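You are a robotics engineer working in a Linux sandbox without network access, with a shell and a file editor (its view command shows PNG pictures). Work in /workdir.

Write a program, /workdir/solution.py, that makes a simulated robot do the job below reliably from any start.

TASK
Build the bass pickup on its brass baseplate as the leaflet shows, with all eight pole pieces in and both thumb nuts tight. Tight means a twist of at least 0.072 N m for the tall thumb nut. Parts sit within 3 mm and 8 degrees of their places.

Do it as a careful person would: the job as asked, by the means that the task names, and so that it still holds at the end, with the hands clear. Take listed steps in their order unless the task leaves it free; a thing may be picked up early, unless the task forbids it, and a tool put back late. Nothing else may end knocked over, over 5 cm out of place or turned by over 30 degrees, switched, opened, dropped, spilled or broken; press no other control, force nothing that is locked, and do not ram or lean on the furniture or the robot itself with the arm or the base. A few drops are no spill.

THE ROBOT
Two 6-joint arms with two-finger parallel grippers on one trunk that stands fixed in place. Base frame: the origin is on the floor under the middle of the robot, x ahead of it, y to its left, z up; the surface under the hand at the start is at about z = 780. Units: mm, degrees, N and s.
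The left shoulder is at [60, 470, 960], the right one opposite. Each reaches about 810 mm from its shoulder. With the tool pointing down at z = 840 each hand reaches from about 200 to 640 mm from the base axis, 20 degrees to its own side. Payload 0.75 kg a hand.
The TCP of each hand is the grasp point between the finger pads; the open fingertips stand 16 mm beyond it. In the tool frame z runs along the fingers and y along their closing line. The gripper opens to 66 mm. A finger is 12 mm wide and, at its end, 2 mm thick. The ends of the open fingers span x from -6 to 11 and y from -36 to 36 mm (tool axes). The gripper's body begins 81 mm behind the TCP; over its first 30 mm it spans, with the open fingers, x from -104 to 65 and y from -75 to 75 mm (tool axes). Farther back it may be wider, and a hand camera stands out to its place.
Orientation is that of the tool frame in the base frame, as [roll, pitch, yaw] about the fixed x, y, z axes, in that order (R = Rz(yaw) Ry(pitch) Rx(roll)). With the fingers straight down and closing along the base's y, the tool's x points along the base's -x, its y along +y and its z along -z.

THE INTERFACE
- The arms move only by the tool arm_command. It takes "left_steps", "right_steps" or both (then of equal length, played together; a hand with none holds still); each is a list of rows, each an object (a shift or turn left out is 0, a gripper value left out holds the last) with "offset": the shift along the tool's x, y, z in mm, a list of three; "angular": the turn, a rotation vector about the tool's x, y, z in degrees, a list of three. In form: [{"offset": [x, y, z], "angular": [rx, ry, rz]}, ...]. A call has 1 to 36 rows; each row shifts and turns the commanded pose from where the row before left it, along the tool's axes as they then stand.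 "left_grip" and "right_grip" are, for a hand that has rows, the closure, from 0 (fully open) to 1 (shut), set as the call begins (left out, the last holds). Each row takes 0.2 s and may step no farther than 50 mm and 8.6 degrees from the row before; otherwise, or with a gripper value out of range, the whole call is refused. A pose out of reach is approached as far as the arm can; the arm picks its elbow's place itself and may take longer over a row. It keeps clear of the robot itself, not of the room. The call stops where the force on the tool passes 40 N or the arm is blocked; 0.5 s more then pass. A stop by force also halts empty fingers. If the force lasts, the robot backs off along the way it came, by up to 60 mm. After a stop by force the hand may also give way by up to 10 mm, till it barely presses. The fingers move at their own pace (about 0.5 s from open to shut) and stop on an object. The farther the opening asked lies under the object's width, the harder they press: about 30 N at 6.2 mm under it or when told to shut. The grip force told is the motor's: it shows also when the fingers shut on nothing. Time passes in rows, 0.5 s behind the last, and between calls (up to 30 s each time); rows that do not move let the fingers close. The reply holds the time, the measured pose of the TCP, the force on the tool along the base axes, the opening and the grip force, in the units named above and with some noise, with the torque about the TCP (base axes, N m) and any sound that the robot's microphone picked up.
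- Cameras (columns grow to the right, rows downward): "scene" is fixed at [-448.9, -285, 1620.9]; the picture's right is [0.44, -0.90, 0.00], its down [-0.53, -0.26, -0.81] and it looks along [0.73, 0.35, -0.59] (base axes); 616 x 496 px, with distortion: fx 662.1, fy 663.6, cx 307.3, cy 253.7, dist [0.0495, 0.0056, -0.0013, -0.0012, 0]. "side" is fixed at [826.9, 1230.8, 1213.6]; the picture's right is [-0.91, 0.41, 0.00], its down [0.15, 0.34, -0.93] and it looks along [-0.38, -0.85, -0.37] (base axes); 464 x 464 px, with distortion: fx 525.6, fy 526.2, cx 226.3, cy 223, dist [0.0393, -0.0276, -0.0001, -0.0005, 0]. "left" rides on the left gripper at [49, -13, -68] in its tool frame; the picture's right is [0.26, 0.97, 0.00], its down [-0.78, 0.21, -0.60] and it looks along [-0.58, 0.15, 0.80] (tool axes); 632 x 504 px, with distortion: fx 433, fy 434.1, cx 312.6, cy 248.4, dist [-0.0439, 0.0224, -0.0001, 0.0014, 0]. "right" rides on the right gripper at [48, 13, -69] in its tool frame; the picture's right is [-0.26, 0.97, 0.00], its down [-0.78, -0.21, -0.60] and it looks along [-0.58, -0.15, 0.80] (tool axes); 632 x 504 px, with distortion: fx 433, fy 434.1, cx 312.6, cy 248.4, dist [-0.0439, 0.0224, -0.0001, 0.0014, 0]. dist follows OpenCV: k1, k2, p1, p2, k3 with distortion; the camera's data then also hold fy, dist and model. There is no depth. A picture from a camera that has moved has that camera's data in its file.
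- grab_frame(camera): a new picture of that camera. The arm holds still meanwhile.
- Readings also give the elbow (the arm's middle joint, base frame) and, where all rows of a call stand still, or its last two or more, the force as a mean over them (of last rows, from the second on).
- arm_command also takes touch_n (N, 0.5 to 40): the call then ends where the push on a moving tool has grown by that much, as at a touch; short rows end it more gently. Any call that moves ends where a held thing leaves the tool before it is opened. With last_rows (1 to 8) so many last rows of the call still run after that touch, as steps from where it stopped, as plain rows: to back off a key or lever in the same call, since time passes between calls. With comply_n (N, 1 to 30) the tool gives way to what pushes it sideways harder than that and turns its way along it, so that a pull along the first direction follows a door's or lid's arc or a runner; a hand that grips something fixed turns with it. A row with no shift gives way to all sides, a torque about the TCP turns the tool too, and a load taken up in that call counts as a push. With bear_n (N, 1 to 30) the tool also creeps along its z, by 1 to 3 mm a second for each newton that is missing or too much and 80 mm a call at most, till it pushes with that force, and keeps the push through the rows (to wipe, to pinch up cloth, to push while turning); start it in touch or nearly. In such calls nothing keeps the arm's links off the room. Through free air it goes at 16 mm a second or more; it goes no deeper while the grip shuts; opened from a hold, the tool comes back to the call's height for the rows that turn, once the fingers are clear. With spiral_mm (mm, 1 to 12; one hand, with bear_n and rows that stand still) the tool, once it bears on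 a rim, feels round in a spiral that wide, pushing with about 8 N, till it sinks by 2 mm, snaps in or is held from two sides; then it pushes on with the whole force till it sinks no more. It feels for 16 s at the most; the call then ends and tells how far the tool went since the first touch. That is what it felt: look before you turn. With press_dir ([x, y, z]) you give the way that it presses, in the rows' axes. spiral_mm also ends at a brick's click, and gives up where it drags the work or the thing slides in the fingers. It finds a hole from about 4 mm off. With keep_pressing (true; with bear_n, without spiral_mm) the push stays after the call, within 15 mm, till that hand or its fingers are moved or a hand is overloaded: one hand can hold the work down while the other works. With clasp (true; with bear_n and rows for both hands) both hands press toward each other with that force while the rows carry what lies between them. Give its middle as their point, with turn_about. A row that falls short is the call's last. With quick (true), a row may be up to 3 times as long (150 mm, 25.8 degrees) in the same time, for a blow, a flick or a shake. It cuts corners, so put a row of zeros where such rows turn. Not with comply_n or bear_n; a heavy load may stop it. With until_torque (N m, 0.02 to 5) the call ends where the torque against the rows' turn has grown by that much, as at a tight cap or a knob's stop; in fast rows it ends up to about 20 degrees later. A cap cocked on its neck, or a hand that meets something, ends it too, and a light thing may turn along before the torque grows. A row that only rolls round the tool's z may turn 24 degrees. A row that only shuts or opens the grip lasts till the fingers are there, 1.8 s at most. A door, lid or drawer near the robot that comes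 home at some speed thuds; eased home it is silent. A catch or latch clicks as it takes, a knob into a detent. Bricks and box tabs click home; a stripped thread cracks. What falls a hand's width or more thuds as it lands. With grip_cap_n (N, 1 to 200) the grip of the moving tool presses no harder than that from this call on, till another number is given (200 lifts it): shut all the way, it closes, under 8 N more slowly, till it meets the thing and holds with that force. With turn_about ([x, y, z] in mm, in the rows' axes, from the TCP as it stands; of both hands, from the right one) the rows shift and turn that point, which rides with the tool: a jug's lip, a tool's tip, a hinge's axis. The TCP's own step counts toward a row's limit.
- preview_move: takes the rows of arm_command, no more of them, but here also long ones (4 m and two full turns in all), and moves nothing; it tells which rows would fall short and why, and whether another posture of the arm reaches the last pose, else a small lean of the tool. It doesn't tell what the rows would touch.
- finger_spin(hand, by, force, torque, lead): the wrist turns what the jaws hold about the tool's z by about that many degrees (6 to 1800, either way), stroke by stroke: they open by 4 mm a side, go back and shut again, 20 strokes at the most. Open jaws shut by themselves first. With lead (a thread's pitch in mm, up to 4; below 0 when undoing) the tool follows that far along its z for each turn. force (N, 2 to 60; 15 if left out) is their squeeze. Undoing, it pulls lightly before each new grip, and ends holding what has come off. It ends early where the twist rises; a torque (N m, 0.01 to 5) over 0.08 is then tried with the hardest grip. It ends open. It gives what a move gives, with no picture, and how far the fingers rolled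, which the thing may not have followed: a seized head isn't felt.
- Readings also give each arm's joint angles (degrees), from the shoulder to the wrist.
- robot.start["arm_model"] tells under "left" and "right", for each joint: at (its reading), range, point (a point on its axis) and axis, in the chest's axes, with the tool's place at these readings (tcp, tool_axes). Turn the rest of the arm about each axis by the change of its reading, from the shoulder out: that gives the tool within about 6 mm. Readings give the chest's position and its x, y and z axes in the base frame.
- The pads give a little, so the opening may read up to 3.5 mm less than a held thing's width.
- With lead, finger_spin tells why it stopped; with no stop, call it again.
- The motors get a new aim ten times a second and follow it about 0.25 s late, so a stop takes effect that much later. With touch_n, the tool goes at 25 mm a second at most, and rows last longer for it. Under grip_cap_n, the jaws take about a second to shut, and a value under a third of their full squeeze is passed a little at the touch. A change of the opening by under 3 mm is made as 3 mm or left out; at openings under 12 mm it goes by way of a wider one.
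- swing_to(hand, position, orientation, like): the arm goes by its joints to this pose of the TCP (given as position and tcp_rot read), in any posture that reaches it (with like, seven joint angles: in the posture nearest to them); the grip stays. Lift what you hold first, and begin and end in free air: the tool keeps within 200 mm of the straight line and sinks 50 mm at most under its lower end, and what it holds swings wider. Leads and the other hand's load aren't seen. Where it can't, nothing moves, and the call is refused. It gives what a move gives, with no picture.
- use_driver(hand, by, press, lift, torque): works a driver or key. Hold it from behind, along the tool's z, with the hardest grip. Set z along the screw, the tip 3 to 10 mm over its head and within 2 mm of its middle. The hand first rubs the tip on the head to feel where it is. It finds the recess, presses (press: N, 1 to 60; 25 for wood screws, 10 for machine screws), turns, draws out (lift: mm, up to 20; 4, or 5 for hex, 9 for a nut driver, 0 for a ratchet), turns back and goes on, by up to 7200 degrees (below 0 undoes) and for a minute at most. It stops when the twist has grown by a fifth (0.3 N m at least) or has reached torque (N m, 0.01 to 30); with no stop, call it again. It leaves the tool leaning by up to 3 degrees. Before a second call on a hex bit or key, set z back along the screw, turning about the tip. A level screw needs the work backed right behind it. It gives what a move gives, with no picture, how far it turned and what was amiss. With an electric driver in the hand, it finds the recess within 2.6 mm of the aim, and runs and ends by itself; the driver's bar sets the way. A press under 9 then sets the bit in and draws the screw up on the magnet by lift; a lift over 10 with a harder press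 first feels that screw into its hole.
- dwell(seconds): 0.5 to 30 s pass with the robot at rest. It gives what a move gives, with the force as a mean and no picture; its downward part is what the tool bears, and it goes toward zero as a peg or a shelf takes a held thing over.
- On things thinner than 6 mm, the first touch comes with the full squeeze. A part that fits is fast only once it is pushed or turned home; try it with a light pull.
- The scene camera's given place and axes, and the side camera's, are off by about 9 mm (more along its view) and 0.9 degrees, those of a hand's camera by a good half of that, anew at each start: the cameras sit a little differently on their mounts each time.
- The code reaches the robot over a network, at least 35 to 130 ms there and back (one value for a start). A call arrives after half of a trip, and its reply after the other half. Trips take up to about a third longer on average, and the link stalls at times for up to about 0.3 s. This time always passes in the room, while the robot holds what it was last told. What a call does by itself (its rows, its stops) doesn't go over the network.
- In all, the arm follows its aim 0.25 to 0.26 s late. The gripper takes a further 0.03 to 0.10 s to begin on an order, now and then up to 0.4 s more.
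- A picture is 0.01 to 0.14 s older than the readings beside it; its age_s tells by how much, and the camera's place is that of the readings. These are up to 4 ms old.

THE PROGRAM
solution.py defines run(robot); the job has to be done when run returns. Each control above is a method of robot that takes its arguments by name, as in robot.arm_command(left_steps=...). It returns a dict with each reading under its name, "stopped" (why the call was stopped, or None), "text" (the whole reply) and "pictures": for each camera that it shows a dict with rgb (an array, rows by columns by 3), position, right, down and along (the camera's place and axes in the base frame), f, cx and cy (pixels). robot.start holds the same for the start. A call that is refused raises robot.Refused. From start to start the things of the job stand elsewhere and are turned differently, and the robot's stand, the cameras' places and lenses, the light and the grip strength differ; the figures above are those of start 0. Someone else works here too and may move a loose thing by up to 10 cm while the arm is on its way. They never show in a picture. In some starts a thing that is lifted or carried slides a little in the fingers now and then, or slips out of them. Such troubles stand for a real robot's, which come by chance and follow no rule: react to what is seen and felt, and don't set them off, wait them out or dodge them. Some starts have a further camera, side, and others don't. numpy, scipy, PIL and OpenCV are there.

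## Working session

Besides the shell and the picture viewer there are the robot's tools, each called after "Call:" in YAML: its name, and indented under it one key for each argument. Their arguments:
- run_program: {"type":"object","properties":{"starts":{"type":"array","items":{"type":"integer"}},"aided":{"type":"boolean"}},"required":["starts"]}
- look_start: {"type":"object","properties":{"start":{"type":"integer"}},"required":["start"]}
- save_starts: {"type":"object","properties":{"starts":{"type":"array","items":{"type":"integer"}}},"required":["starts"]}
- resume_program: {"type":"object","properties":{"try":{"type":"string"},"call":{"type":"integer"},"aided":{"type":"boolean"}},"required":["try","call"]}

Start 0 reads:
time_s: 0.0
left_position: [384.5, 402.7, 1034.2]
left_tcp_rot: [179.9, -0.7, 180.0]
left_wrist_force: [0.2, 0.0, 0.7]
left_wrist_torque: [0.03, -0.01, -0.01]
left_finger_gap: 66.0
left_grip_force: 0.1
left_joint angles: [11.7, -4.6, 0.0, 100.3, 0.1, 85.1, 11.6]
left_elbow: [95.1, 463.1, 1263.8]
right_position: [288.1, 4.5, 997.0]
right_tcp_rot: [-179.1, -0.5, -179.8]
right_wrist_force: [0.4, 0.0, 0.1]
right_wrist_torque: [-0.02, 0.02, 0.04]
right_finger_gap: 66.0
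right_grip_force: 0.2
right_joint angles: [64.3, 38.3, 0.0, 44.4, 0.1, 98.4, 64.1]
right_elbow: [161.0, -260.0, 1158.0]
chest position: [0.1, 0.0, 959.9]
chest axes: [[1.0, 0.0, 0.0], [0.0, 1.0, 0.0], [0.0, 0.0, 1.0]]
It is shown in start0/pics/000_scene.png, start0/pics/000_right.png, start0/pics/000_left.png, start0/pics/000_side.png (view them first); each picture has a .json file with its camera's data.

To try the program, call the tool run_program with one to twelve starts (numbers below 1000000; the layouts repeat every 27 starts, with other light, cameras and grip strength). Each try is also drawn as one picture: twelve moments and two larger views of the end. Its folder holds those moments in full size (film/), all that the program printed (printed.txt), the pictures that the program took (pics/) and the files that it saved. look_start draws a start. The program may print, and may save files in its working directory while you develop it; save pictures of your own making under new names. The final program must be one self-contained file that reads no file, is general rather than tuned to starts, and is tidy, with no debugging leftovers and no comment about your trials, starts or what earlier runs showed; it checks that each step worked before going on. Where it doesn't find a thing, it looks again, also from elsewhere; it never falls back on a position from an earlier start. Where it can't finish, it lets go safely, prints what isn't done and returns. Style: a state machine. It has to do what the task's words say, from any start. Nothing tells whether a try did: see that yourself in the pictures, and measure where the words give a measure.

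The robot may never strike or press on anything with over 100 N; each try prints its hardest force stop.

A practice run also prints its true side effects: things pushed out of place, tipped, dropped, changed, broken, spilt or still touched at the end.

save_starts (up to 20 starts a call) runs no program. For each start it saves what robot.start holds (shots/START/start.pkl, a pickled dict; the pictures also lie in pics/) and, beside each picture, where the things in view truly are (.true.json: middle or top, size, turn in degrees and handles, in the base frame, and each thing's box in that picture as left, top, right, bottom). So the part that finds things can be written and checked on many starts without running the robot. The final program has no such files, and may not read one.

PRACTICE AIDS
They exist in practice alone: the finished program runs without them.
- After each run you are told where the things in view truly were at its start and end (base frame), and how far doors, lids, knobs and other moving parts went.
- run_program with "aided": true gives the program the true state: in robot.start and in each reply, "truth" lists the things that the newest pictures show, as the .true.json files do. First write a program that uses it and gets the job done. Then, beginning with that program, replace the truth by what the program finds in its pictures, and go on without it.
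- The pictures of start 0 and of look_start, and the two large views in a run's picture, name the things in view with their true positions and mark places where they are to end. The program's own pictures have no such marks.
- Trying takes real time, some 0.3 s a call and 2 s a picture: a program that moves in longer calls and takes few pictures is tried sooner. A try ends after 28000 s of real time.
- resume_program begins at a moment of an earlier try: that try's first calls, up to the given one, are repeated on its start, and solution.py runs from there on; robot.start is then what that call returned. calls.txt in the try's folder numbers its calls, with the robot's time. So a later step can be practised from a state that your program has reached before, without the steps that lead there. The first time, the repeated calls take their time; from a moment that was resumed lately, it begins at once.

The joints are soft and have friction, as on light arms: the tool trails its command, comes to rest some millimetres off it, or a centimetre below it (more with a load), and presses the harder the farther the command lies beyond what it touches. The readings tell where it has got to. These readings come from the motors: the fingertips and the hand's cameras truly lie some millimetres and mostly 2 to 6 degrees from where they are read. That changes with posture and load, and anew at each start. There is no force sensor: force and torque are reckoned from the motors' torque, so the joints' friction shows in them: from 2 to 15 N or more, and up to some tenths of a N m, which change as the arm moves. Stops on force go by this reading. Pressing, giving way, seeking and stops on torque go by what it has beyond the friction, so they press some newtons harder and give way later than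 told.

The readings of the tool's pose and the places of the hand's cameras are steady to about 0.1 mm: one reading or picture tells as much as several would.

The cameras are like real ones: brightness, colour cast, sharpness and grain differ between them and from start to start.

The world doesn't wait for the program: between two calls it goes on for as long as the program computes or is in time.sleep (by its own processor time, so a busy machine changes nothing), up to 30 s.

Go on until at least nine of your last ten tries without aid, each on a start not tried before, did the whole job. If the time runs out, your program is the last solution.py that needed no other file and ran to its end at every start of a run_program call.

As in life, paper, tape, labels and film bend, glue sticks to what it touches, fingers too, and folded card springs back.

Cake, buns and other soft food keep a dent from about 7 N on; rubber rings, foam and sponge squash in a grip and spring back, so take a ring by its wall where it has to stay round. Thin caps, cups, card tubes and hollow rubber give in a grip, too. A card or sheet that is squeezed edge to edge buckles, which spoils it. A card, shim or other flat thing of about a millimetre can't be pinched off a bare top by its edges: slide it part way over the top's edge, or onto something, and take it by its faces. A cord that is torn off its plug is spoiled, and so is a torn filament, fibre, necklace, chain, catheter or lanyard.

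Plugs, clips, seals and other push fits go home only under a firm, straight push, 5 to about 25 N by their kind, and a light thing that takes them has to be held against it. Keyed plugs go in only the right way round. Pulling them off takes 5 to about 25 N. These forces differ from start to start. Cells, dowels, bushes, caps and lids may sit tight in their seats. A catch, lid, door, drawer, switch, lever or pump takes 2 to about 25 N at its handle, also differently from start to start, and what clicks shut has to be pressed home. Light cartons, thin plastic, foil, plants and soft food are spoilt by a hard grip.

```bash
cd /workdir; ls -laR . | head -50; cat start0/pics/*.json; nproc; free -g; python3 -c "import cv2, scipy, numpy; print(cv2.__version__, scipy.__version__, numpy.__version__)"
```

```text
.:
total 16
drwxr-xr-x  4 agent agent 4096 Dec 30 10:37 .
drwxr-xr-x 22 root  root  4096 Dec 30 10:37 ..
drwxr-xr-x  2 agent agent 4096 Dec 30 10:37 pics
drwxr-xr-x  3 agent agent 4096 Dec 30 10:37 start0

./pics:
total 8
drwxr-xr-x 2 agent agent 4096 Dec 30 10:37 .
drwxr-xr-x 4 agent agent 4096 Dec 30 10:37 ..

./start0:
total 12
drwxr-xr-x 3 agent agent 4096 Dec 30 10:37 .
drwxr-xr-x 4 agent agent 4096 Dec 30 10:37 ..
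drwxr-xr-x 2 agent agent 4096 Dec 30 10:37 pics

./start0/pics:
total 1656
drwxr-xr-x 2 agent agent   4096 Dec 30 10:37 .
drwxr-xr-x 3 agent agent   4096 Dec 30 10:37 ..
-rw-r--r-- 1 agent agent    275 Jan  1  1970 000_left.json
-rw-r--r-- 1 agent agent 441662 Jan  1  1970 000_left.png
-rw-r--r-- 1 agent agent    276 Jan  1  1970 000_right.json
-rw-r--r-- 1 agent agent 396806 Jan  1  1970 000_right.png
-rw-r--r-- 1 agent agent    272 Jan  1  1970 000_scene.json
-rw-r--r-- 1 agent agent 469804 Jan  1  1970 000_scene.png
-rw-r--r-- 1 agent agent    275 Jan  1  1970 000_side.json
-rw-r--r-- 1 agent agent 358865 Jan  1  1970 000_side.png
{"position": [335.5, 390.4, 1102.9], "right": [-0.2556, 0.9667, 0.0035], "down": [0.7835, 0.2051, 0.5865], "along": [0.5663, 0.1527, -0.8099], "f": 433.0, "cx": 312.6, "cy": 248.4, "fy": 434.1, "dist": [-0.0439, 0.0224, -0.0001, 0.0014, 0], "model": "radial", "age_s": 0.121}{"position": [242.1, 18.4, 1066.3], "right": [0.2523, 0.9675, -0.0194], "down": [0.7822, -0.1921, 0.5928], "along": [0.5698, -0.1647, -0.8051], "f": 433.0, "cx": 312.6, "cy": 248.4, "fy": 434.1, "dist": [-0.0439, 0.0224, -0.0001, 0.0014, 0], "model": "radial", "age_s": 0.111}{"position": [-448.9, -285.0, 1620.9], "right": [0.4358, -0.9, 0.0], "down": [-0.528, -0.2557, -0.8098], "along": [0.7289, 0.3529, -0.5866], "f": 662.1, "cx": 307.3, "cy": 253.7, "fy": 663.6, "dist": [0.0495, 0.0056, -0.0013, -0.0012, 0], "model": "radial", "age_s": 0.12}{"position": [826.9, 1230.8, 1213.6], "right": [-0.911, 0.4125, 0.0], "down": [0.1527, 0.3372, -0.929], "along": [-0.3832, -0.8462, -0.3702], "f": 525.6, "cx": 226.3, "cy": 223.0, "fy": 526.2, "dist": [0.0393, -0.0276, -0.0001, -0.0005, 0], "model": "radial", "age_s": 0.128}2
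               total        used        free      shared  buff/cache   available
Mem:               3           0           3           0           0           3
Swap:              0           0           0
4.12.0 1.16.1 2.3.5
```

View /workdir/start0/pics/000_scene.png

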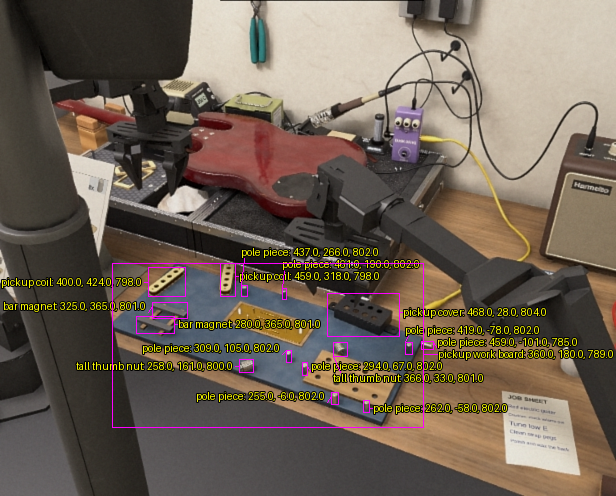

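View /workdir/start0/pics/000_right.png

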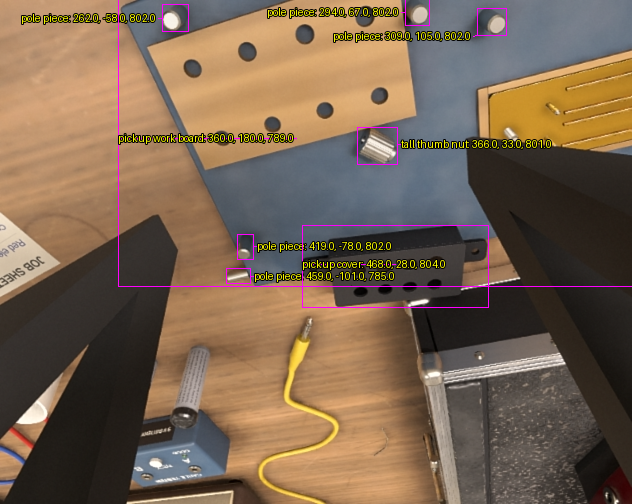

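View /workdir/start0/pics/000_left.png

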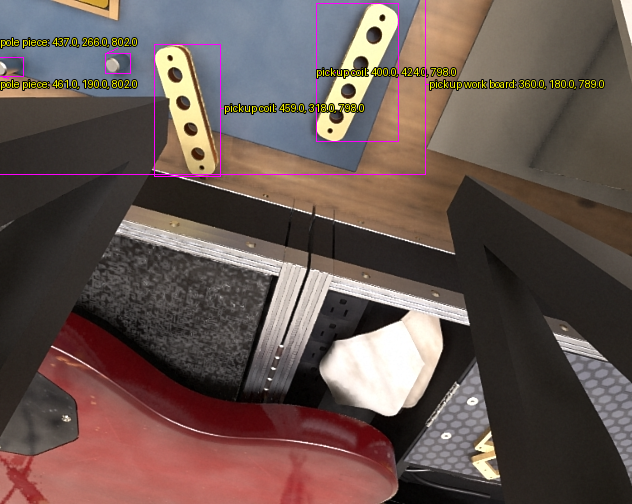

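View /workdir/start0/pics/000_side.png

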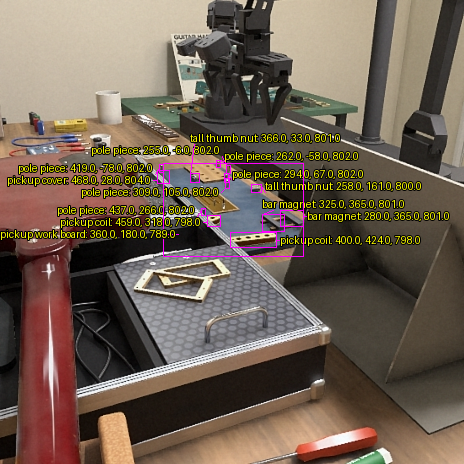

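Call:
save_starts:
  starts: [0,1,2,3,4,5,6,7,8,9,10,11,12,13,14,15,16,17,18,19]

```text
shots/0: start.pkl, pics/000_scene.true.json, pics/000_right.true.json, pics/000_left.true.json, pics/000_side.true.json
shots/1: start.pkl, pics/000_scene.true.json, pics/000_right.true.json, pics/000_left.true.json, pics/000_side.true.json
shots/2: start.pkl, pics/000_scene.true.json, pics/000_right.true.json, pics/000_left.true.json, pics/000_side.true.json
shots/3: start.pkl, pics/000_scene.true.json, pics/000_right.true.json, pics/000_left.true.json, pics/000_side.true.json
shots/4: start.pkl, pics/000_scene.true.json, pics/000_right.true.json, pics/000_left.true.json, pics/000_side.true.json
shots/5: start.pkl, pics/000_scene.true.json, pics/000_right.true.json, pics/000_left.true.json, pics/000_side.true.json
shots/6: start.pkl, pics/000_scene.true.json, pics/000_right.true.json, pics/000_left.true.json, pics/000_side.true.json
shots/7: start.pkl, pics/000_scene.true.json, pics/000_right.true.json, pics/000_left.true.json, pics/000_side.true.json
shots/8: start.pkl, pics/000_scene.true.json, pics/000_right.true.json, pics/000_left.true.json, pics/000_side.true.json
shots/9: start.pkl, pics/000_scene.true.json, pics/000_right.true.json, pics/000_left.true.json, pics/000_side.true.json
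shots/10: start.pkl, pics/000_scene.true.json, pics/000_right.true.json, pics/000_left.true.json, pics/000_side.true.json
shots/11: start.pkl, pics/000_scene.true.json, pics/000_right.true.json, pics/000_left.true.json, pics/000_side.true.json
shots/12: start.pkl, pics/000_scene.true.json, pics/000_right.true.json, pics/000_left.true.json, pics/000_side.true.json
shots/13: start.pkl, pics/000_scene.true.json, pics/000_right.true.json, pics/000_left.true.json, pics/000_side.true.json
shots/14: start.pkl, pics/000_scene.true.json, pics/000_right.true.json, pics/000_left.true.json, pics/000_side.true.json
shots/15: start.pkl, pics/000_scene.true.json, pics/000_right.true.json, pics/000_left.true.json, pics/000_side.true.json
shots/16: start.pkl, pics/000_scene.true.json, pics/000_right.true.json, pics/000_left.true.json, pics/000_side.true.json
shots/17: start.pkl, pics/000_scene.true.json, pics/000_right.true.json, pics/000_left.true.json, pics/000_side.true.json
shots/18: start.pkl, pics/000_scene.true.json, pics/000_right.true.json, pics/000_left.true.json, pics/000_side.true.json
shots/19: start.pkl, pics/000_scene.true.json, pics/000_right.true.json, pics/000_left.true.json, pics/000_side.true.json
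```

Call:
look_start:
  start: 1

```text
time_s: 0.0
left_position: [378.2, 174.0, 998.7]
left_tcp_rot: [179.5, -0.7, 179.8]
left_wrist_force: [-0.2, -0.5, 0.2]
left_wrist_torque: [0.0, 0.02, 0.01]
left_finger_gap: 66.0
left_grip_force: 0.1
left_joint angles: [42.9, 15.9, 0.0, 80.6, 0.1, 84.4, 42.6]
left_elbow: [162.1, 375.2, 1232.1]
right_position: [268.1, -105.2, 1072.1]
right_tcp_rot: [-179.4, -0.4, -179.8]
right_wrist_force: [0.2, -0.5, -0.6]
right_wrist_torque: [0.02, -0.01, 0.0]
right_finger_gap: 66.0
right_grip_force: 0.1
right_joint angles: [60.3, 12.7, 0.0, 71.1, 0.1, 96.9, 60.0]
right_elbow: [122.0, -362.1, 1239.1]
chest position: [-0.1, 0.2, 960.1]
chest axes: [[1.0, 0.0, 0.0], [0.0, 1.0, 0.0], [0.0, 0.0, 1.0]]
pictures: runs/002_start1/pics/000_scene.png, runs/002_start1/pics/000_right.png, runs/002_start1/pics/000_left.png, runs/002_start1/pics/000_side.png
```

```bash
cd /workdir; ls -R shots/0 runs; cat shots/0/pics/000_scene.true.json; python3 -c "
import pickle
d=pickle.load(open('shots/0/start.pkl','rb'))
for k,v in d.items():
    if k=='pictures':
        for c,p in v.items(): print(c,{a:(b if a!='rgb' else b.shape) for a,b in p.items()})
    else: print(k,repr(v))
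"
```

```text
runs:
002_start1

runs/002_start1:
pics

runs/002_start1/pics:
000_left.json
000_left.png
000_right.json
000_right.png
000_scene.json
000_scene.png
000_side.json
000_side.png

shots/0:
pics
start.pkl

shots/0/pics:
000_left.json
000_left.png
000_left.true.json
000_right.json
000_right.png
000_right.true.json
000_scene.json
000_scene.png
000_scene.true.json
000_side.json
000_side.png
000_side.true.json
{"time_s": 0.0, "things": [{"name": "bar magnet", "centre": [280.0, 365.0, 801.0], "size": [74.0, 12.0, 7.0], "yaw": -90.0, "tilt": 0, "foot_top_z": [798.0, 805.0], "box": [136, 316, 174, 333]}, {"name": "pickup coil", "centre": [400.0, 424.0, 798.0], "size": [92.0, 22.0, 13.0], "yaw": 173.0, "tilt": 0, "foot_top_z": [792.0, 805.0], "box": [148, 267, 185, 296]}, {"name": "bar magnet", "centre": [325.0, 365.0, 801.0], "size": [74.0, 12.0, 7.0], "yaw": -90.0, "tilt": 0, "foot_top_z": [798.0, 805.0], "box": [152, 302, 187, 318]}, {"name": "pickup coil", "centre": [459.0, 318.0, 798.0], "size": [92.0, 22.0, 13.0], "yaw": -156.0, "tilt": 0, "foot_top_z": [792.0, 805.0], "box": [220, 263, 235, 296]}, {"name": "pole piece", "centre": [461.0, 190.0, 802.0], "size": [10.0, 10.0, 20.0], "yaw": 8.0, "tilt": 0, "foot_top_z": [792.0, 812.0], "box": [282, 288, 286, 299]}, {"name": "pole piece", "centre": [294.0, 67.0, 802.0], "size": [10.0, 10.0, 20.0], "yaw": -164.0, "tilt": 0, "foot_top_z": [792.0, 812.0], "box": [302, 362, 307, 375]}, {"name": "pole piece", "centre": [459.0, -101.0, 785.0], "size": [10.0, 10.0, 20.0], "yaw": 2.0, "tilt": 90, "foot_top_z": [779.0, 790.0], "box": [421, 341, 433, 349]}, {"name": "pole piece", "centre": [262.0, -58.0, 802.0], "size": [10.0, 10.0, 20.0], "yaw": -105.0, "tilt": 0, "foot_top_z": [792.0, 812.0], "box": [363, 400, 369, 412]}, {"name":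 "pole piece", "centre": [419.0, -78.0, 802.0], "size": [10.0, 10.0, 20.0], "yaw": 19.0, "tilt": 0, "foot_top_z": [792.0, 812.0], "box": [405, 342, 412, 354]}, {"name": "pole piece", "centre": [437.0, 266.0, 802.0], "size": [10.0, 10.0, 20.0], "yaw": 0.0, "tilt": 0, "foot_top_z": [792.0, 812.0], "box": [241, 285, 247, 296]}, {"name": "pole piece", "centre": [309.0, 105.0, 802.0], "size": [10.0, 10.0, 20.0], "yaw": -19.0, "tilt": 0, "foot_top_z": [792.0, 812.0], "box": [286, 350, 291, 362]}, {"name": "pole piece", "centre": [255.0, -6.0, 802.0], "size": [10.0, 10.0, 20.0], "yaw": 87.0, "tilt": 0, "foot_top_z": [792.0, 812.0], "box": [331, 392, 338, 404]}, {"name": "pickup cover", "centre": [468.0, 28.0, 804.0], "size": [146.0, 52.0, 24.0], "yaw": 83.0, "tilt": 0, "foot_top_z": [792.0, 815.0], "box": [327, 293, 399, 336]}, {"name": "tall thumb nut", "centre": [258.0, 161.0, 800.0], "size": [18.0, 18.0, 22.0], "yaw": -127.0, "tilt": 90, "foot_top_z": [789.0, 812.0], "box": [239, 359, 253, 372]}, {"name": "tall thumb nut", "centre": [366.0, 33.0, 801.0], "size": [18.0, 18.0, 22.0], "yaw": 138.0, "tilt": 90, "foot_top_z": [791.0, 811.0], "box": [333, 342, 347, 356]}, {"name": "pickup work board", "centre": [360.0, 180.0, 789.0], "size": [540.0, 220.0, 18.0], "yaw": -90.0, "tilt": 0, "foot_top_z": [780.0, 798.0], "box": [112, 263, 423, 427]}]}stopped None
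text 'time_s: 0.0\nleft_position: [384.5, 402.7, 1034.2]\nleft_tcp_rot: [179.9, -0.7, 180.0]\nleft_wrist_force: [0.2, 0.0, 0.7]\nleft_wrist_torque: [0.03, -0.01, -0.01]\nleft_finger_gap: 66.0\nleft_grip_force: 0.1\nleft_joint angles: [11.7, -4.6, 0.0, 100.3, 0.1, 85.1, 11.6]\nleft_elbow: [95.1, 463.1, 1263.8]\nright_position: [288.1, 4.5, 997.0]\nright_tcp_rot: [-179.1, -0.5, -179.8]\nright_wrist_force: [0.4, 0.0, 0.1]\nright_wrist_torque: [-0.02, 0.02, 0.04]\nright_finger_gap: 66.0\nright_grip_force: 0.2\nright_joint angles: [64.3, 38.3, 0.0, 44.4, 0.1, 98.4, 64.1]\nright_elbow: [161.0, -260.0, 1158.0]\nchest position: [0.1, 0.0, 959.9]\nchest axes: [[1.0, 0.0, 0.0], [0.0, 1.0, 0.0], [0.0, 0.0, 1.0]]'
time_s 0.0
left_position [384.5, 402.7, 1034.2]
left_tcp_rot [179.9, -0.7, 180.0]
left_wrist_force [0.2, 0.0, 0.7]
left_wrist_torque [0.03, -0.01, -0.01]
left_finger_gap 66.0
left_grip_force 0.1
left_joint angles [11.7, -4.6, 0.0, 100.3, 0.1, 85.1, 11.6]
left_elbow [95.1, 463.1, 1263.8]
right_position [288.1, 4.5, 997.0]
right_tcp_rot [-179.1, -0.5, -179.8]
right_wrist_force [0.4, 0.0, 0.1]
right_wrist_torque [-0.02, 0.02, 0.04]
right_finger_gap 66.0
right_grip_force 0.2
right_joint angles [64.3, 38.3, 0.0, 44.4, 0.1, 98.4, 64.1]
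right_elbow [161.0, -260.0, 1158.0]
chest position [0.1, 0.0, 959.9]
chest axes [[1.0, 0.0, 0.0], [0.0, 1.0, 0.0], [0.0, 0.0, 1.0]]
scene {'position': array([-448.9, -285. , 1620.9]), 'right': array([ 0.4358, -0.9   ,  0.    ]), 'down': array([-0.528 , -0.2557, -0.8098]), 'along': array([ 0.7289,  0.3529, -0.5866]), 'f': 662.1, 'cx': 307.3, 'cy': 253.7, 'fy': 663.6, 'dist': array([ 0.0495,  0.0056, -0.0013, -0.0012,  0.    ]), 'model': 'radial', 'age_s': 0.12, 'rgb': (496, 616, 3)}
right {'position': array([ 242.1,   18.4, 1066.3]), 'right': array([ 0.2523,  0.9675, -0.0194]), 'down': array([ 0.7822, -0.1921,  0.5928]), 'along': array([ 0.5698, -0.1647, -0.8051]), 'f': 433.0, 'cx': 312.6, 'cy': 248.4, 'fy': 434.1, 'dist': array([-0.0439,  0.0224, -0.0001,  0.0014,  0.    ]), 'model': 'radial', 'age_s': 0.111, 'rgb': (504, 632, 3)}
left {'position': array([ 335.5,  390.4, 1102.9]), 'right': array([-0.2556,  0.9667,  0.0035]), 'down': array([0.7835, 0.2051, 0.5865]), 'along': array([ 0.5663,  0.1527, -0.8099]), 'f': 433.0, 'cx': 312.6, 'cy': 248.4, 'fy': 434.1, 'dist': array([-0.0439,  0.0224, -0.0001,  0.0014,  0.    ]), 'model': 'radial', 'age_s': 0.121, 'rgb': (504, 632, 3)}
side {'position': array([ 826.9, 1230.8, 1213.6]), 'right': array([-0.911 ,  0.4125,  0.    ]), 'down': array([ 0.1527,  0.3372, -0.929 ]), 'along': array([-0.3832, -0.8462, -0.3702]), 'f': 525.6, 'cx': 226.3, 'cy': 223.0, 'fy': 526.2, 'dist': array([ 0.0393, -0.0276, -0.0001, -0.0005,  0.    ]), 'model': 'radial', 'age_s': 0.128, 'rgb': (464, 464, 3)}
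arm_model {'left': {'at': [11.67, -4.55, 0.01, 100.26, 0.08, 85.06, 11.59], 'range': [[-175.0, 175.0], [-104.0, 70.0], [0.0, 0.0], [2.0, 178.0], [-175.0, 175.0], [-105.0, 126.0], [-175.0, 175.0]], 'point': [[60.0, 470.0, -48.0], [60.0, 470.0, 0.0], [60.0, 470.0, 0.0], [94.8, 462.8, 303.8], [289.7, 422.5, 283.9], [387.2, 402.4, 273.9], [385.7, 402.5, 169.2]], 'axis': [[0.0, 0.0, -1.0], [0.2023, 0.9793, 0.0], [0.0, 0.0, 0.0], [0.2023, 0.9793, 0.0], [-0.9745, 0.2013, 0.0994], [0.2022, 0.9793, -0.0014], [0.0134, -0.0013, 0.9999]], 'slides': [False, False, False, False, False, False, False], 'tcp': [384.5, 402.7, 74.2], 'tool_axes': [[-0.9999, 0.0006, 0.0126], [0.0006, 1.0, 0.0013], [-0.0126, 0.0013, -0.9999]]}, 'right': {'at': [64.28, 38.32, 0.0, 44.36, 0.1, 98.39, 64.06], 'range': [[-175.0, 175.0], [-104.0, 70.0], [0.0, 0.0], [2.0, 178.0], [-175.0, 175.0], [-105.0, 126.0], [-175.0, 175.0]], 'point': [[60.0, -470.0, -48.1], [60.0, -470.0, 0.0], [60.0, -470.0, 0.0], [161.0, -260.3, 198.5], [247.1, -81.6, 224.0], [290.1, 7.8, 236.7], [289.1, 6.1, 132.0]], 'axis': [[0.0, 0.0, 1.0], [-0.901, 0.4339, 0.0], [0.0, 0.0, 0.0], [-0.901, 0.4339, 0.0], [0.4304, 0.8936, 0.1275], [-0.9011, 0.4337, 0.0018], [-0.0096, -0.0159, -0.9998]], 'slides': [False, False, False, False, False, False, False], 'tcp': [288.2, 4.6, 37.0], 'tool_axes': [[-1.0, -0.0033, 0.0089], [-0.0035, 0.9999, -0.0159], [-0.0088, -0.0159, -0.9998]]}}
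```

View /workdir/runs/002_start1/pics/000_scene.png

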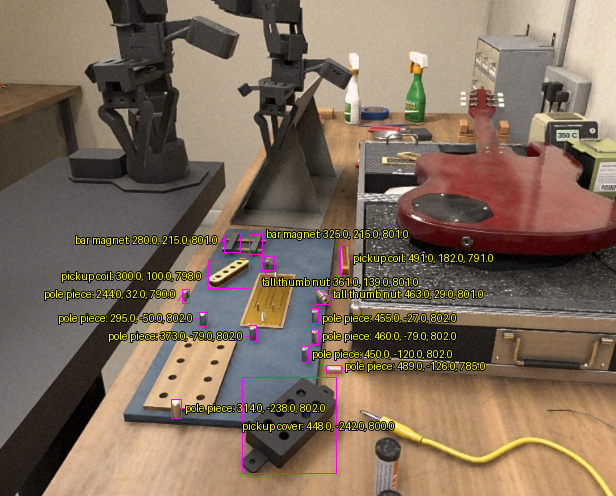

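Call:
save_starts:
  starts: [20,21,22,23,24,25,26,27,28,29,30,31,32,33,34,35,36,37,38,39]

```text
shots/20: start.pkl, pics/000_scene.true.json, pics/000_right.true.json, pics/000_left.true.json, pics/000_side.true.json
shots/21: start.pkl, pics/000_scene.true.json, pics/000_right.true.json, pics/000_left.true.json, pics/000_side.true.json
shots/22: start.pkl, pics/000_scene.true.json, pics/000_right.true.json, pics/000_left.true.json, pics/000_side.true.json
shots/23: start.pkl, pics/000_scene.true.json, pics/000_right.true.json, pics/000_left.true.json, pics/000_side.true.json
shots/24: start.pkl, pics/000_scene.true.json, pics/000_right.true.json, pics/000_left.true.json, pics/000_side.true.json
shots/25: start.pkl, pics/000_scene.true.json, pics/000_right.true.json, pics/000_left.true.json, pics/000_side.true.json
shots/26: start.pkl, pics/000_scene.true.json, pics/000_right.true.json, pics/000_left.true.json, pics/000_side.true.json
shots/27: start.pkl, pics/000_scene.true.json, pics/000_right.true.json, pics/000_left.true.json, pics/000_side.true.json
shots/28: start.pkl, pics/000_scene.true.json, pics/000_right.true.json, pics/000_left.true.json, pics/000_side.true.json
shots/29: start.pkl, pics/000_scene.true.json, pics/000_right.true.json, pics/000_left.true.json, pics/000_side.true.json
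shots/30: start.pkl, pics/000_scene.true.json, pics/000_right.true.json, pics/000_left.true.json, pics/000_side.true.json
shots/31: start.pkl, pics/000_scene.true.json, pics/000_right.true.json, pics/000_left.true.json, pics/000_side.true.json
shots/32: start.pkl, pics/000_scene.true.json, pics/000_right.true.json, pics/000_left.true.json, pics/000_side.true.json
shots/33: start.pkl, pics/000_scene.true.json, pics/000_right.true.json, pics/000_left.true.json, pics/000_side.true.json
shots/34: start.pkl, pics/000_scene.true.json, pics/000_right.true.json, pics/000_left.true.json, pics/000_side.true.json
shots/35: start.pkl, pics/000_scene.true.json, pics/000_right.true.json, pics/000_left.true.json, pics/000_side.true.json
shots/36: start.pkl, pics/000_scene.true.json, pics/000_right.true.json, pics/000_left.true.json, pics/000_side.true.json
shots/37: start.pkl, pics/000_scene.true.json, pics/000_right.true.json, pics/000_left.true.json, pics/000_side.true.json
shots/38: start.pkl, pics/000_scene.true.json, pics/000_right.true.json, pics/000_left.true.json, pics/000_side.true.json
shots/39: start.pkl, pics/000_scene.true.json, pics/000_right.true.json, pics/000_left.true.json, pics/000_side.true.json
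```

```bash
cd /workdir; cat > tab.py <<'E'
import json,glob,pickle,sys
import numpy as np
for s in map(int,sys.argv[1:]):
    d=pickle.load(open(f'shots/{s}/start.pkl','rb'))
    th={}
    for f in glob.glob(f'shots/{s}/pics/*.true.json'):
        for t in json.load(open(f))['things']:
            th[(t['name'],tuple(t['centre']))]=t
    print('== start',s,list(d['pictures']),'L',d['left_position'],'R',d['right_position'],'scene',d['pictures']['scene']['position'], d['chest position'])
    for k in sorted(th):
        t=th[k]; print('  ',t['name'],t['centre'],t['size'],t['yaw'],t['tilt'],t['foot_top_z'],{a:b for a,b in t.items() if a not in('name','centre','size','yaw','tilt','foot_top_z','box')} or '')
E
python3 tab.py 0 1 2 3 4 5 6 7 8
```

```text
== start 0 ['scene', 'right', 'left', 'side'] L [384.5, 402.7, 1034.2] R [288.1, 4.5, 997.0] scene [-448.9 -285.  1620.9] [0.1, 0.0, 959.9]
   bar magnet [280.0, 365.0, 801.0] [74.0, 12.0, 7.0] -90.0 0 [798.0, 805.0] 
   bar magnet [325.0, 365.0, 801.0] [74.0, 12.0, 7.0] -90.0 0 [798.0, 805.0] 
   pickup coil [400.0, 424.0, 798.0] [92.0, 22.0, 13.0] 173.0 0 [792.0, 805.0] 
   pickup coil [459.0, 318.0, 798.0] [92.0, 22.0, 13.0] -156.0 0 [792.0, 805.0] 
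   pickup cover [468.0, 28.0, 804.0] [146.0, 52.0, 24.0] 83.0 0 [792.0, 815.0] 
   pickup work board [360.0, 180.0, 789.0] [540.0, 220.0, 18.0] -90.0 0 [780.0, 798.0] 
   pole piece [255.0, -6.0, 802.0] [10.0, 10.0, 20.0] 87.0 0 [792.0, 812.0] 
   pole piece [262.0, -58.0, 802.0] [10.0, 10.0, 20.0] -105.0 0 [792.0, 812.0] 
   pole piece [294.0, 67.0, 802.0] [10.0, 10.0, 20.0] -164.0 0 [792.0, 812.0] 
   pole piece [309.0, 105.0, 802.0] [10.0, 10.0, 20.0] -19.0 0 [792.0, 812.0] 
   pole piece [419.0, -78.0, 802.0] [10.0, 10.0, 20.0] 19.0 0 [792.0, 812.0] 
   pole piece [437.0, 266.0, 802.0] [10.0, 10.0, 20.0] 0.0 0 [792.0, 812.0] 
   pole piece [459.0, -101.0, 785.0] [10.0, 10.0, 20.0] 2.0 90 [779.0, 790.0] 
   pole piece [461.0, 190.0, 802.0] [10.0, 10.0, 20.0] 8.0 0 [792.0, 812.0] 
   tall thumb nut [258.0, 161.0, 800.0] [18.0, 18.0, 22.0] -127.0 90 [789.0, 812.0] 
   tall thumb nut [366.0, 33.0, 801.0] [18.0, 18.0, 22.0] 138.0 90 [791.0, 811.0] 
== start 1 ['scene', 'right', 'left', 'side'] L [378.2, 174.0, 998.7] R [268.1, -105.2, 1072.1] scene [ 507.3 -736.9 1246.4] [-0.1, 0.2, 960.1]
   bar magnet [280.0, 215.0, 801.0] [74.0, 12.0, 7.0] -90.0 0 [798.0, 805.0] 
   bar magnet [325.0, 215.0, 801.0] [74.0, 12.0, 7.0] -90.0 0 [798.0, 805.0] 
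   cover screw [602.0, 92.0, 928.0] [6.0, 6.0, 13.0] -90.0 0 [922.0, 935.0] 
   pickup coil [300.0, 100.0, 798.0] [92.0, 22.0, 13.0] -116.0 0 [792.0, 805.0] 
   pickup coil [491.0, 182.0, 791.0] [92.0, 22.0, 13.0] -86.0 90 [780.0, 802.0] 
   pickup cover [448.0, -242.0, 800.0] [146.0, 52.0, 24.0] -123.0 12 [778.0, 821.0] 
   pole piece [244.0, 32.0, 790.0] [10.0, 10.0, 20.0] 18.0 0 [780.0, 800.0] 
   pole piece [295.0, -50.0, 802.0] [10.0, 10.0, 20.0] 110.0 0 [792.0, 812.0] 
   pole piece [314.0, -238.0, 802.0] [10.0, 10.0, 20.0] -179.0 0 [792.0, 812.0] 
   pole piece [373.0, -79.0, 802.0] [10.0, 10.0, 20.0] 137.0 0 [792.0, 812.0] 
   pole piece [450.0, -120.0, 802.0] [10.0, 10.0, 20.0] 161.0 0 [792.0, 812.0] 
   pole piece [455.0, -27.0, 802.0] [10.0, 10.0, 20.0] -30.0 0 [792.0, 812.0] 
   pole piece [460.0, -79.0, 802.0] [10.0, 10.0, 20.0] -160.0 0 [792.0, 812.0] 
   pole piece [489.0, -126.0, 785.0] [10.0, 10.0, 20.0] 94.0 90 [778.0, 791.0] 
   tall thumb nut [361.0, 139.0, 801.0] [18.0, 18.0, 22.0] 6.0 90 [792.0, 810.0] 
   tall thumb nut [463.0, 29.0, 801.0] [18.0, 18.0, 22.0] -5.0 90 [792.0, 810.0] 
== start 2 ['scene', 'right', 'left', 'side'] L [350.3, 408.3, 1103.3] R [351.8, -22.1, 997.1] scene [-170.6 -448.6 1157. ] [0.1, 0.0, 960.0]
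   bar magnet [380.0, 365.0, 801.0] [74.0, 12.0, 7.0] -90.0 0 [798.0, 805.0] 
   bar magnet [425.0, 365.0, 801.0] [74.0, 12.0, 7.0] -90.0 0 [798.0, 805.0] 
   pickup coil [480.0, 365.0, 798.0] [92.0, 22.0, 13.0] -90.0 0 [792.0, 805.0] 
   pickup coil [563.0, 397.0, 798.0] [92.0, 22.0, 13.0] -51.0 0 [792.0, 805.0] 
   pickup cover [562.0, -24.0, 804.0] [146.0, 52.0, 24.0] 103.0 0 [792.0, 815.0] 
   pickup work board [460.0, 180.0, 789.0] [540.0, 220.0, 18.0] -90.0 0 [780.0, 798.0] 
   pole piece [342.0, 20.0, 790.0] [10.0, 10.0, 20.0] 18.0 0 [780.0, 800.0] 
   pole piece [342.0, 259.0, 790.0] [10.0, 10.0, 20.0] 25.0 0 [780.0, 800.0] 
   pole piece [355.0, -64.0, 802.0] [10.0, 10.0, 20.0] 72.0 0 [792.0, 812.0] 
   pole piece [356.0, -36.0, 802.0] [10.0, 10.0, 20.0] 32.0 0 [792.0, 812.0] 
   pole piece [356.0, 170.0, 802.0] [10.0, 10.0, 20.0] 0.0 0 [792.0, 812.0] 
   pole piece [361.0, 226.0, 802.0] [10.0, 10.0, 20.0] -145.0 0 [792.0, 812.0] 
   pole piece [367.0, 253.0, 802.0] [10.0, 10.0, 20.0] 0.0 0 [792.0, 812.0] 
   pole piece [379.0, 154.0, 802.0] [10.0, 10.0, 20.0] -104.0 0 [792.0, 812.0] 
   tall thumb nut [359.0, 78.0, 801.0] [18.0, 18.0, 22.0] 0.0 90 [792.0, 810.0] 
   tall thumb nut [421.0, -113.0, 788.0] [18.0, 18.0, 22.0] -103.0 90 [777.0, 800.0] 
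== start 3 ['scene', 'right', 'left', 'side'] L [335.7, 108.7, 998.5] R [370.8, -189.8, 999.3] scene [-132.7   -6.8 1480. ] [-0.1, -0.1, 960.2]
   bar magnet [330.0, 115.0, 801.0] [74.0, 12.0, 7.0] -90.0 0 [798.0, 805.0] 
   bar magnet [375.0, 115.0, 801.0] [74.0, 12.0, 7.0] -90.0 0 [798.0, 805.0] 
   pickup coil [430.0, 115.0, 798.0] [92.0, 22.0, 13.0] -90.0 0 [792.0, 805.0] 
   pickup coil [501.0, 164.0, 798.0] [92.0, 22.0, 13.0] 106.0 0 [792.0, 805.0] 
   pickup cover [470.0, -255.0, 804.0] [146.0, 52.0, 24.0] -90.0 0 [792.0, 815.0] 
   pickup work board [410.0, -70.0, 789.0] [540.0, 220.0, 18.0] -90.0 0 [780.0, 798.0] 
   pole piece [287.0, -322.0, 790.0] [10.0, 10.0, 20.0] 95.0 0 [780.0, 800.0] 
   pole piece [289.0, -232.0, 790.0] [10.0, 10.0, 20.0] -59.0 0 [780.0, 800.0] 
   pole piece [332.0, 44.0, 802.0] [10.0, 10.0, 20.0] -176.0 0 [792.0, 812.0] 
   pole piece [347.0, -99.0, 802.0] [10.0, 10.0, 20.0] 53.0 0 [792.0, 812.0] 
   pole piece [371.0, 26.0, 802.0] [10.0, 10.0, 20.0] -2.0 0 [792.0, 812.0] 
   pole piece [422.0, -302.0, 802.0] [10.0, 10.0, 20.0] 29.0 0 [792.0, 812.0] 
   pole piece [531.0, -123.0, 785.0] [10.0, 10.0, 20.0] -87.0 90 [778.0, 791.0] 
   pole piece [542.0, 60.0, 785.0] [10.0, 10.0, 20.0] 88.0 90 [779.0, 790.0] 
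   tall thumb nut [322.0, -15.0, 801.0] [18.0, 18.0, 22.0] 90.0 90 [792.0, 810.0] 
   tall thumb nut [534.0, -182.0, 788.0] [18.0, 18.0, 22.0] -85.0 90 [777.0, 800.0] 
== start 4 ['scene', 'right', 'left', 'side'] L [364.7, 328.1, 1092.6] R [351.5, -20.5, 996.8] scene [ 764.4 -377.5 1542.9] [-0.1, 0.1, 960.0]
   bar magnet [280.0, 315.0, 801.0] [74.0, 12.0, 7.0] -90.0 0 [798.0, 805.0] 
   bar magnet [325.0, 315.0, 801.0] [74.0, 12.0, 7.0] -90.0 0 [798.0, 805.0] 
   pickup baseplate [380.0, 130.0, 800.0] [150.0, 54.0, 17.0] -90.0 0 [792.0, 809.0] 
   pickup coil [379.0, 295.0, 798.0] [92.0, 22.0, 13.0] 113.0 0 [792.0, 805.0] 
   pickup coil [472.0, 295.0, 798.0] [92.0, 22.0, 13.0] 53.0 19 [780.0, 816.0] 
   pickup cover [472.0, -78.0, 804.0] [146.0, 52.0, 24.0] 16.0 10 [779.0, 828.0] 
   pole piece [253.0, -109.0, 802.0] [10.0, 10.0, 20.0] -121.0 0 [792.0, 812.0] 
   pole piece [304.0, 18.0, 802.0] [10.0, 10.0, 20.0] -32.0 0 [792.0, 812.0] 
   pole piece [311.0, 129.0, 802.0] [10.0, 10.0, 20.0] -109.0 0 [792.0, 812.0] 
   pole piece [427.0, 22.0, 802.0] [10.0, 10.0, 20.0] -9.0 0 [792.0, 812.0] 
   pole piece [439.0, 96.0, 802.0] [10.0, 10.0, 20.0] -59.0 0 [792.0, 812.0] 
   pole piece [441.0, 135.0, 802.0] [10.0, 10.0, 20.0] -47.0 0 [792.0, 812.0] 
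   pole piece [447.0, 67.0, 802.0] [10.0, 10.0, 20.0] -71.0 0 [792.0, 812.0] 
   pole piece [478.0, 63.0, 790.0] [10.0, 10.0, 20.0] -100.0 0 [780.0, 800.0] 
   tall thumb nut [235.0, 23.0, 788.0] [18.0, 18.0, 22.0] 174.0 90 [777.0, 800.0] 
   tall thumb nut [337.0, 396.0, 800.0] [18.0, 18.0, 22.0] 46.0 90 [789.0, 812.0] 
== start 5 ['scene', 'right', 'left', 'side'] L [324.1, 264.6, 1128.6] R [352.9, -8.1, 996.5] scene [ 296.2 -639.2 1115.7] [-0.1, 0.1, 960.3]
   bar magnet [280.0, 315.0, 801.0] [74.0, 12.0, 7.0] -90.0 0 [798.0, 805.0] 
   bar magnet [325.0, 315.0, 801.0] [74.0, 12.0, 7.0] -90.0 0 [798.0, 805.0] 
   pickup baseplate [380.0, 130.0, 800.0] [150.0, 54.0, 17.0] -90.0 0 [792.0, 809.0] 
   pickup coil [449.0, 362.0, 798.0] [92.0, 22.0, 13.0] -164.0 0 [792.0, 805.0] 
   pickup coil [453.0, 289.0, 798.0] [92.0, 22.0, 13.0] 28.0 0 [792.0, 805.0] 
   pickup cover [420.0, -55.0, 804.0] [146.0, 52.0, 24.0] -90.0 0 [792.0, 815.0] 
   pole piece [238.0, -86.0, 790.0] [10.0, 10.0, 20.0] -133.0 0 [780.0, 800.0] 
   pole piece [317.0, 171.0, 802.0] [10.0, 10.0, 20.0] 10.0 0 [792.0, 812.0] 
   pole piece [368.0, -23.0, 802.0] [10.0, 10.0, 20.0] -151.0 0 [792.0, 812.0] 
   pole piece [433.0, 86.0, 802.0] [10.0, 10.0, 20.0] -81.0 0 [792.0, 812.0] 
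   pole piece [438.0, 190.0, 802.0] [10.0, 10.0, 20.0] 140.0 0 [792.0, 812.0] 
   pole piece [449.0, 156.0, 802.0] [10.0, 10.0, 20.0] 77.0 0 [792.0, 812.0] 
   pole piece [469.0, -133.0, 802.0] [10.0, 10.0, 20.0] 66.0 0 [792.0, 812.0] 
   pole piece [479.0, 86.0, 790.0] [10.0, 10.0, 20.0] 20.0 0 [780.0, 800.0] 
   tall thumb nut [236.0, -31.0, 791.0] [18.0, 18.0, 22.0] 129.0 180 [780.0, 802.0] 
   tall thumb nut [287.0, 206.0, 801.0] [18.0, 18.0, 22.0] 97.0 90 [792.0, 810.0] 
== start 6 ['scene', 'right', 'left', 'side'] L [322.2, 144.9, 1061.2] R [335.0, -108.6, 998.2] scene [  68.2 -729.9 1261.7] [-0.0, 0.0, 960.0]
   bar magnet [330.0, 115.0, 801.0] [74.0, 12.0, 7.0] -90.0 0 [798.0, 805.0] 
   bar magnet [375.0, 115.0, 801.0] [74.0, 12.0, 7.0] -90.0 0 [798.0, 805.0] 
   pickup coil [372.0, -179.0, 798.0] [92.0, 22.0, 13.0] 0.0 0 [792.0, 805.0] 
   pickup coil [437.0, 143.0, 798.0] [92.0, 22.0, 13.0] -62.0 0 [792.0, 805.0] 
   pickup cover [526.0, -191.0, 802.0] [146.0, 52.0, 24.0] 85.0 23 [779.0, 826.0] 
   pickup work board [410.0, -70.0, 789.0] [540.0, 220.0, 18.0] -90.0 0 [780.0, 798.0] 
   pole piece [278.0, -277.0, 785.0] [10.0, 10.0, 20.0] 89.0 90 [778.0, 791.0] 
   pole piece [304.0, 32.0, 802.0] [10.0, 10.0, 20.0] -123.0 0 [792.0, 812.0] 
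   pole piece [310.0, -44.0, 802.0] [10.0, 10.0, 20.0] 51.0 0 [792.0, 812.0] 
   pole piece [410.0, 31.0, 802.0] [10.0, 10.0, 20.0] 113.0 0 [792.0, 812.0] 
   pole piece [423.0, -328.0, 802.0] [10.0, 10.0, 20.0] -166.0 0 [792.0, 812.0] 
   pole piece [442.0, -256.0, 802.0] [10.0, 10.0, 20.0] 66.0 0 [792.0, 812.0] 
   pole piece [481.0, 34.0, 802.0] [10.0, 10.0, 20.0] 31.0 0 [792.0, 812.0] 
   pole piece [530.0, -10.0, 790.0] [10.0, 10.0, 20.0] 117.0 0 [780.0, 800.0] 
   tall thumb nut [316.0, -88.0, 800.0] [18.0, 18.0, 22.0] -85.0 90 [789.0, 812.0] 
   tall thumb nut [439.0, -202.0, 800.0] [18.0, 18.0, 22.0] -178.0 90 [789.0, 812.0] 
== start 7 ['scene', 'right', 'left', 'side'] L [353.6, 363.4, 1064.6] R [352.5, 0.6, 996.6] scene [-129.6 1210.6 1205.5] [-0.1, 0.0, 959.8]
   bar magnet [280.0, 315.0, 801.0] [74.0, 12.0, 7.0] -90.0 0 [798.0, 805.0] 
   bar magnet [325.0, 315.0, 801.0] [74.0, 12.0, 7.0] -90.0 0 [798.0, 805.0] 
   pickup baseplate [380.0, 130.0, 800.0] [150.0, 54.0, 17.0] -90.0 0 [792.0, 809.0] 
   pickup coil [287.0, 394.0, 798.0] [92.0, 22.0, 13.0] -4.0 0 [792.0, 805.0] 
   pickup coil [465.0, 102.0, 798.0] [92.0, 22.0, 13.0] -88.0 0 [792.0, 805.0] 
   pickup cover [469.0, -130.0, 798.0] [146.0, 52.0, 24.0] 40.0 14 [780.0, 815.0] 
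   pole piece [235.0, 198.0, 790.0] [10.0, 10.0, 20.0] 78.0 0 [780.0, 800.0] 
   pole piece [239.0, -139.0, 790.0] [10.0, 10.0, 20.0] 82.0 0 [780.0, 800.0] 
   pole piece [258.0, 165.0, 802.0] [10.0, 10.0, 20.0] 148.0 0 [792.0, 812.0] 
   pole piece [281.0, 218.0, 802.0] [10.0, 10.0, 20.0] -31.0 0 [792.0, 812.0] 
   pole piece [331.0, 235.0, 802.0] [10.0, 10.0, 20.0] -54.0 0 [792.0, 812.0] 
   pole piece [467.0, 213.0, 802.0] [10.0, 10.0, 20.0] 165.0 0 [792.0, 812.0] 
   pole piece [468.0, 175.0, 802.0] [10.0, 10.0, 20.0] 31.0 0 [792.0, 812.0] 
   pole piece [480.0, -43.0, 790.0] [10.0, 10.0, 20.0] -180.0 0 [780.0, 800.0] 
   tall thumb nut [262.0, 52.0, 800.0] [18.0, 18.0, 22.0] 4.0 90 [789.0, 812.0] 
   tall thumb nut [308.0, 120.0, 800.0] [18.0, 18.0, 22.0] 65.0 90 [789.0, 812.0] 
== start 8 ['scene', 'right', 'left', 'side'] L [273.5, 93.0, 1068.0] R [308.6, -172.4, 1098.6] scene [ 507.4 -651.3 1470.2] [-0.0, 0.2, 960.0]
   bar magnet [280.0, 165.0, 801.0] [74.0, 12.0, 7.0] -90.0 0 [798.0, 805.0] 
   bar magnet [325.0, 165.0, 801.0] [74.0, 12.0, 7.0] -90.0 0 [798.0, 805.0] 
   pickup baseplate [380.0, -20.0, 800.0] [150.0, 54.0, 17.0] -90.0 0 [792.0, 809.0] 
   pickup coil [380.0, 165.0, 798.0] [92.0, 22.0, 13.0] -90.0 0 [792.0, 805.0] 
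   pickup coil [455.0, 50.0, 798.0] [92.0, 22.0, 13.0] 70.0 0 [792.0, 805.0] 
   pickup cover [453.0, -233.0, 804.0] [146.0, 52.0, 24.0] 112.0 0 [792.0, 815.0] 
   pole piece [236.0, 94.0, 790.0] [10.0, 10.0, 20.0] -161.0 0 [780.0, 800.0] 
   pole piece [245.0, -131.0, 790.0] [10.0, 10.0, 20.0] 106.0 0 [780.0, 800.0] 
   pole piece [253.0, -15.0, 802.0] [10.0, 10.0, 20.0] -99.0 0 [792.0, 812.0] 
   pole piece [260.0, -285.0, 802.0] [10.0, 10.0, 20.0] 24.0 0 [792.0, 812.0] 
   pole piece [266.0, -196.0, 802.0] [10.0, 10.0, 20.0] -104.0 0 [792.0, 812.0] 
   pole piece [294.0, -16.0, 802.0] [10.0, 10.0, 20.0] -135.0 0 [792.0, 812.0] 
   pole piece [425.0, -57.0, 802.0] [10.0, 10.0, 20.0] -116.0 0 [792.0, 812.0] 
   pole piece [430.0, -29.0, 802.0] [10.0, 10.0, 20.0] -99.0 0 [792.0, 812.0] 
   tall thumb nut [218.0, -250.0, 788.0] [18.0, 18.0, 22.0] 120.0 90 [777.0, 800.0] 
   tall thumb nut [499.0, -79.0, 788.0] [18.0, 18.0, 22.0] -56.0 90 [777.0, 800.0] 
```

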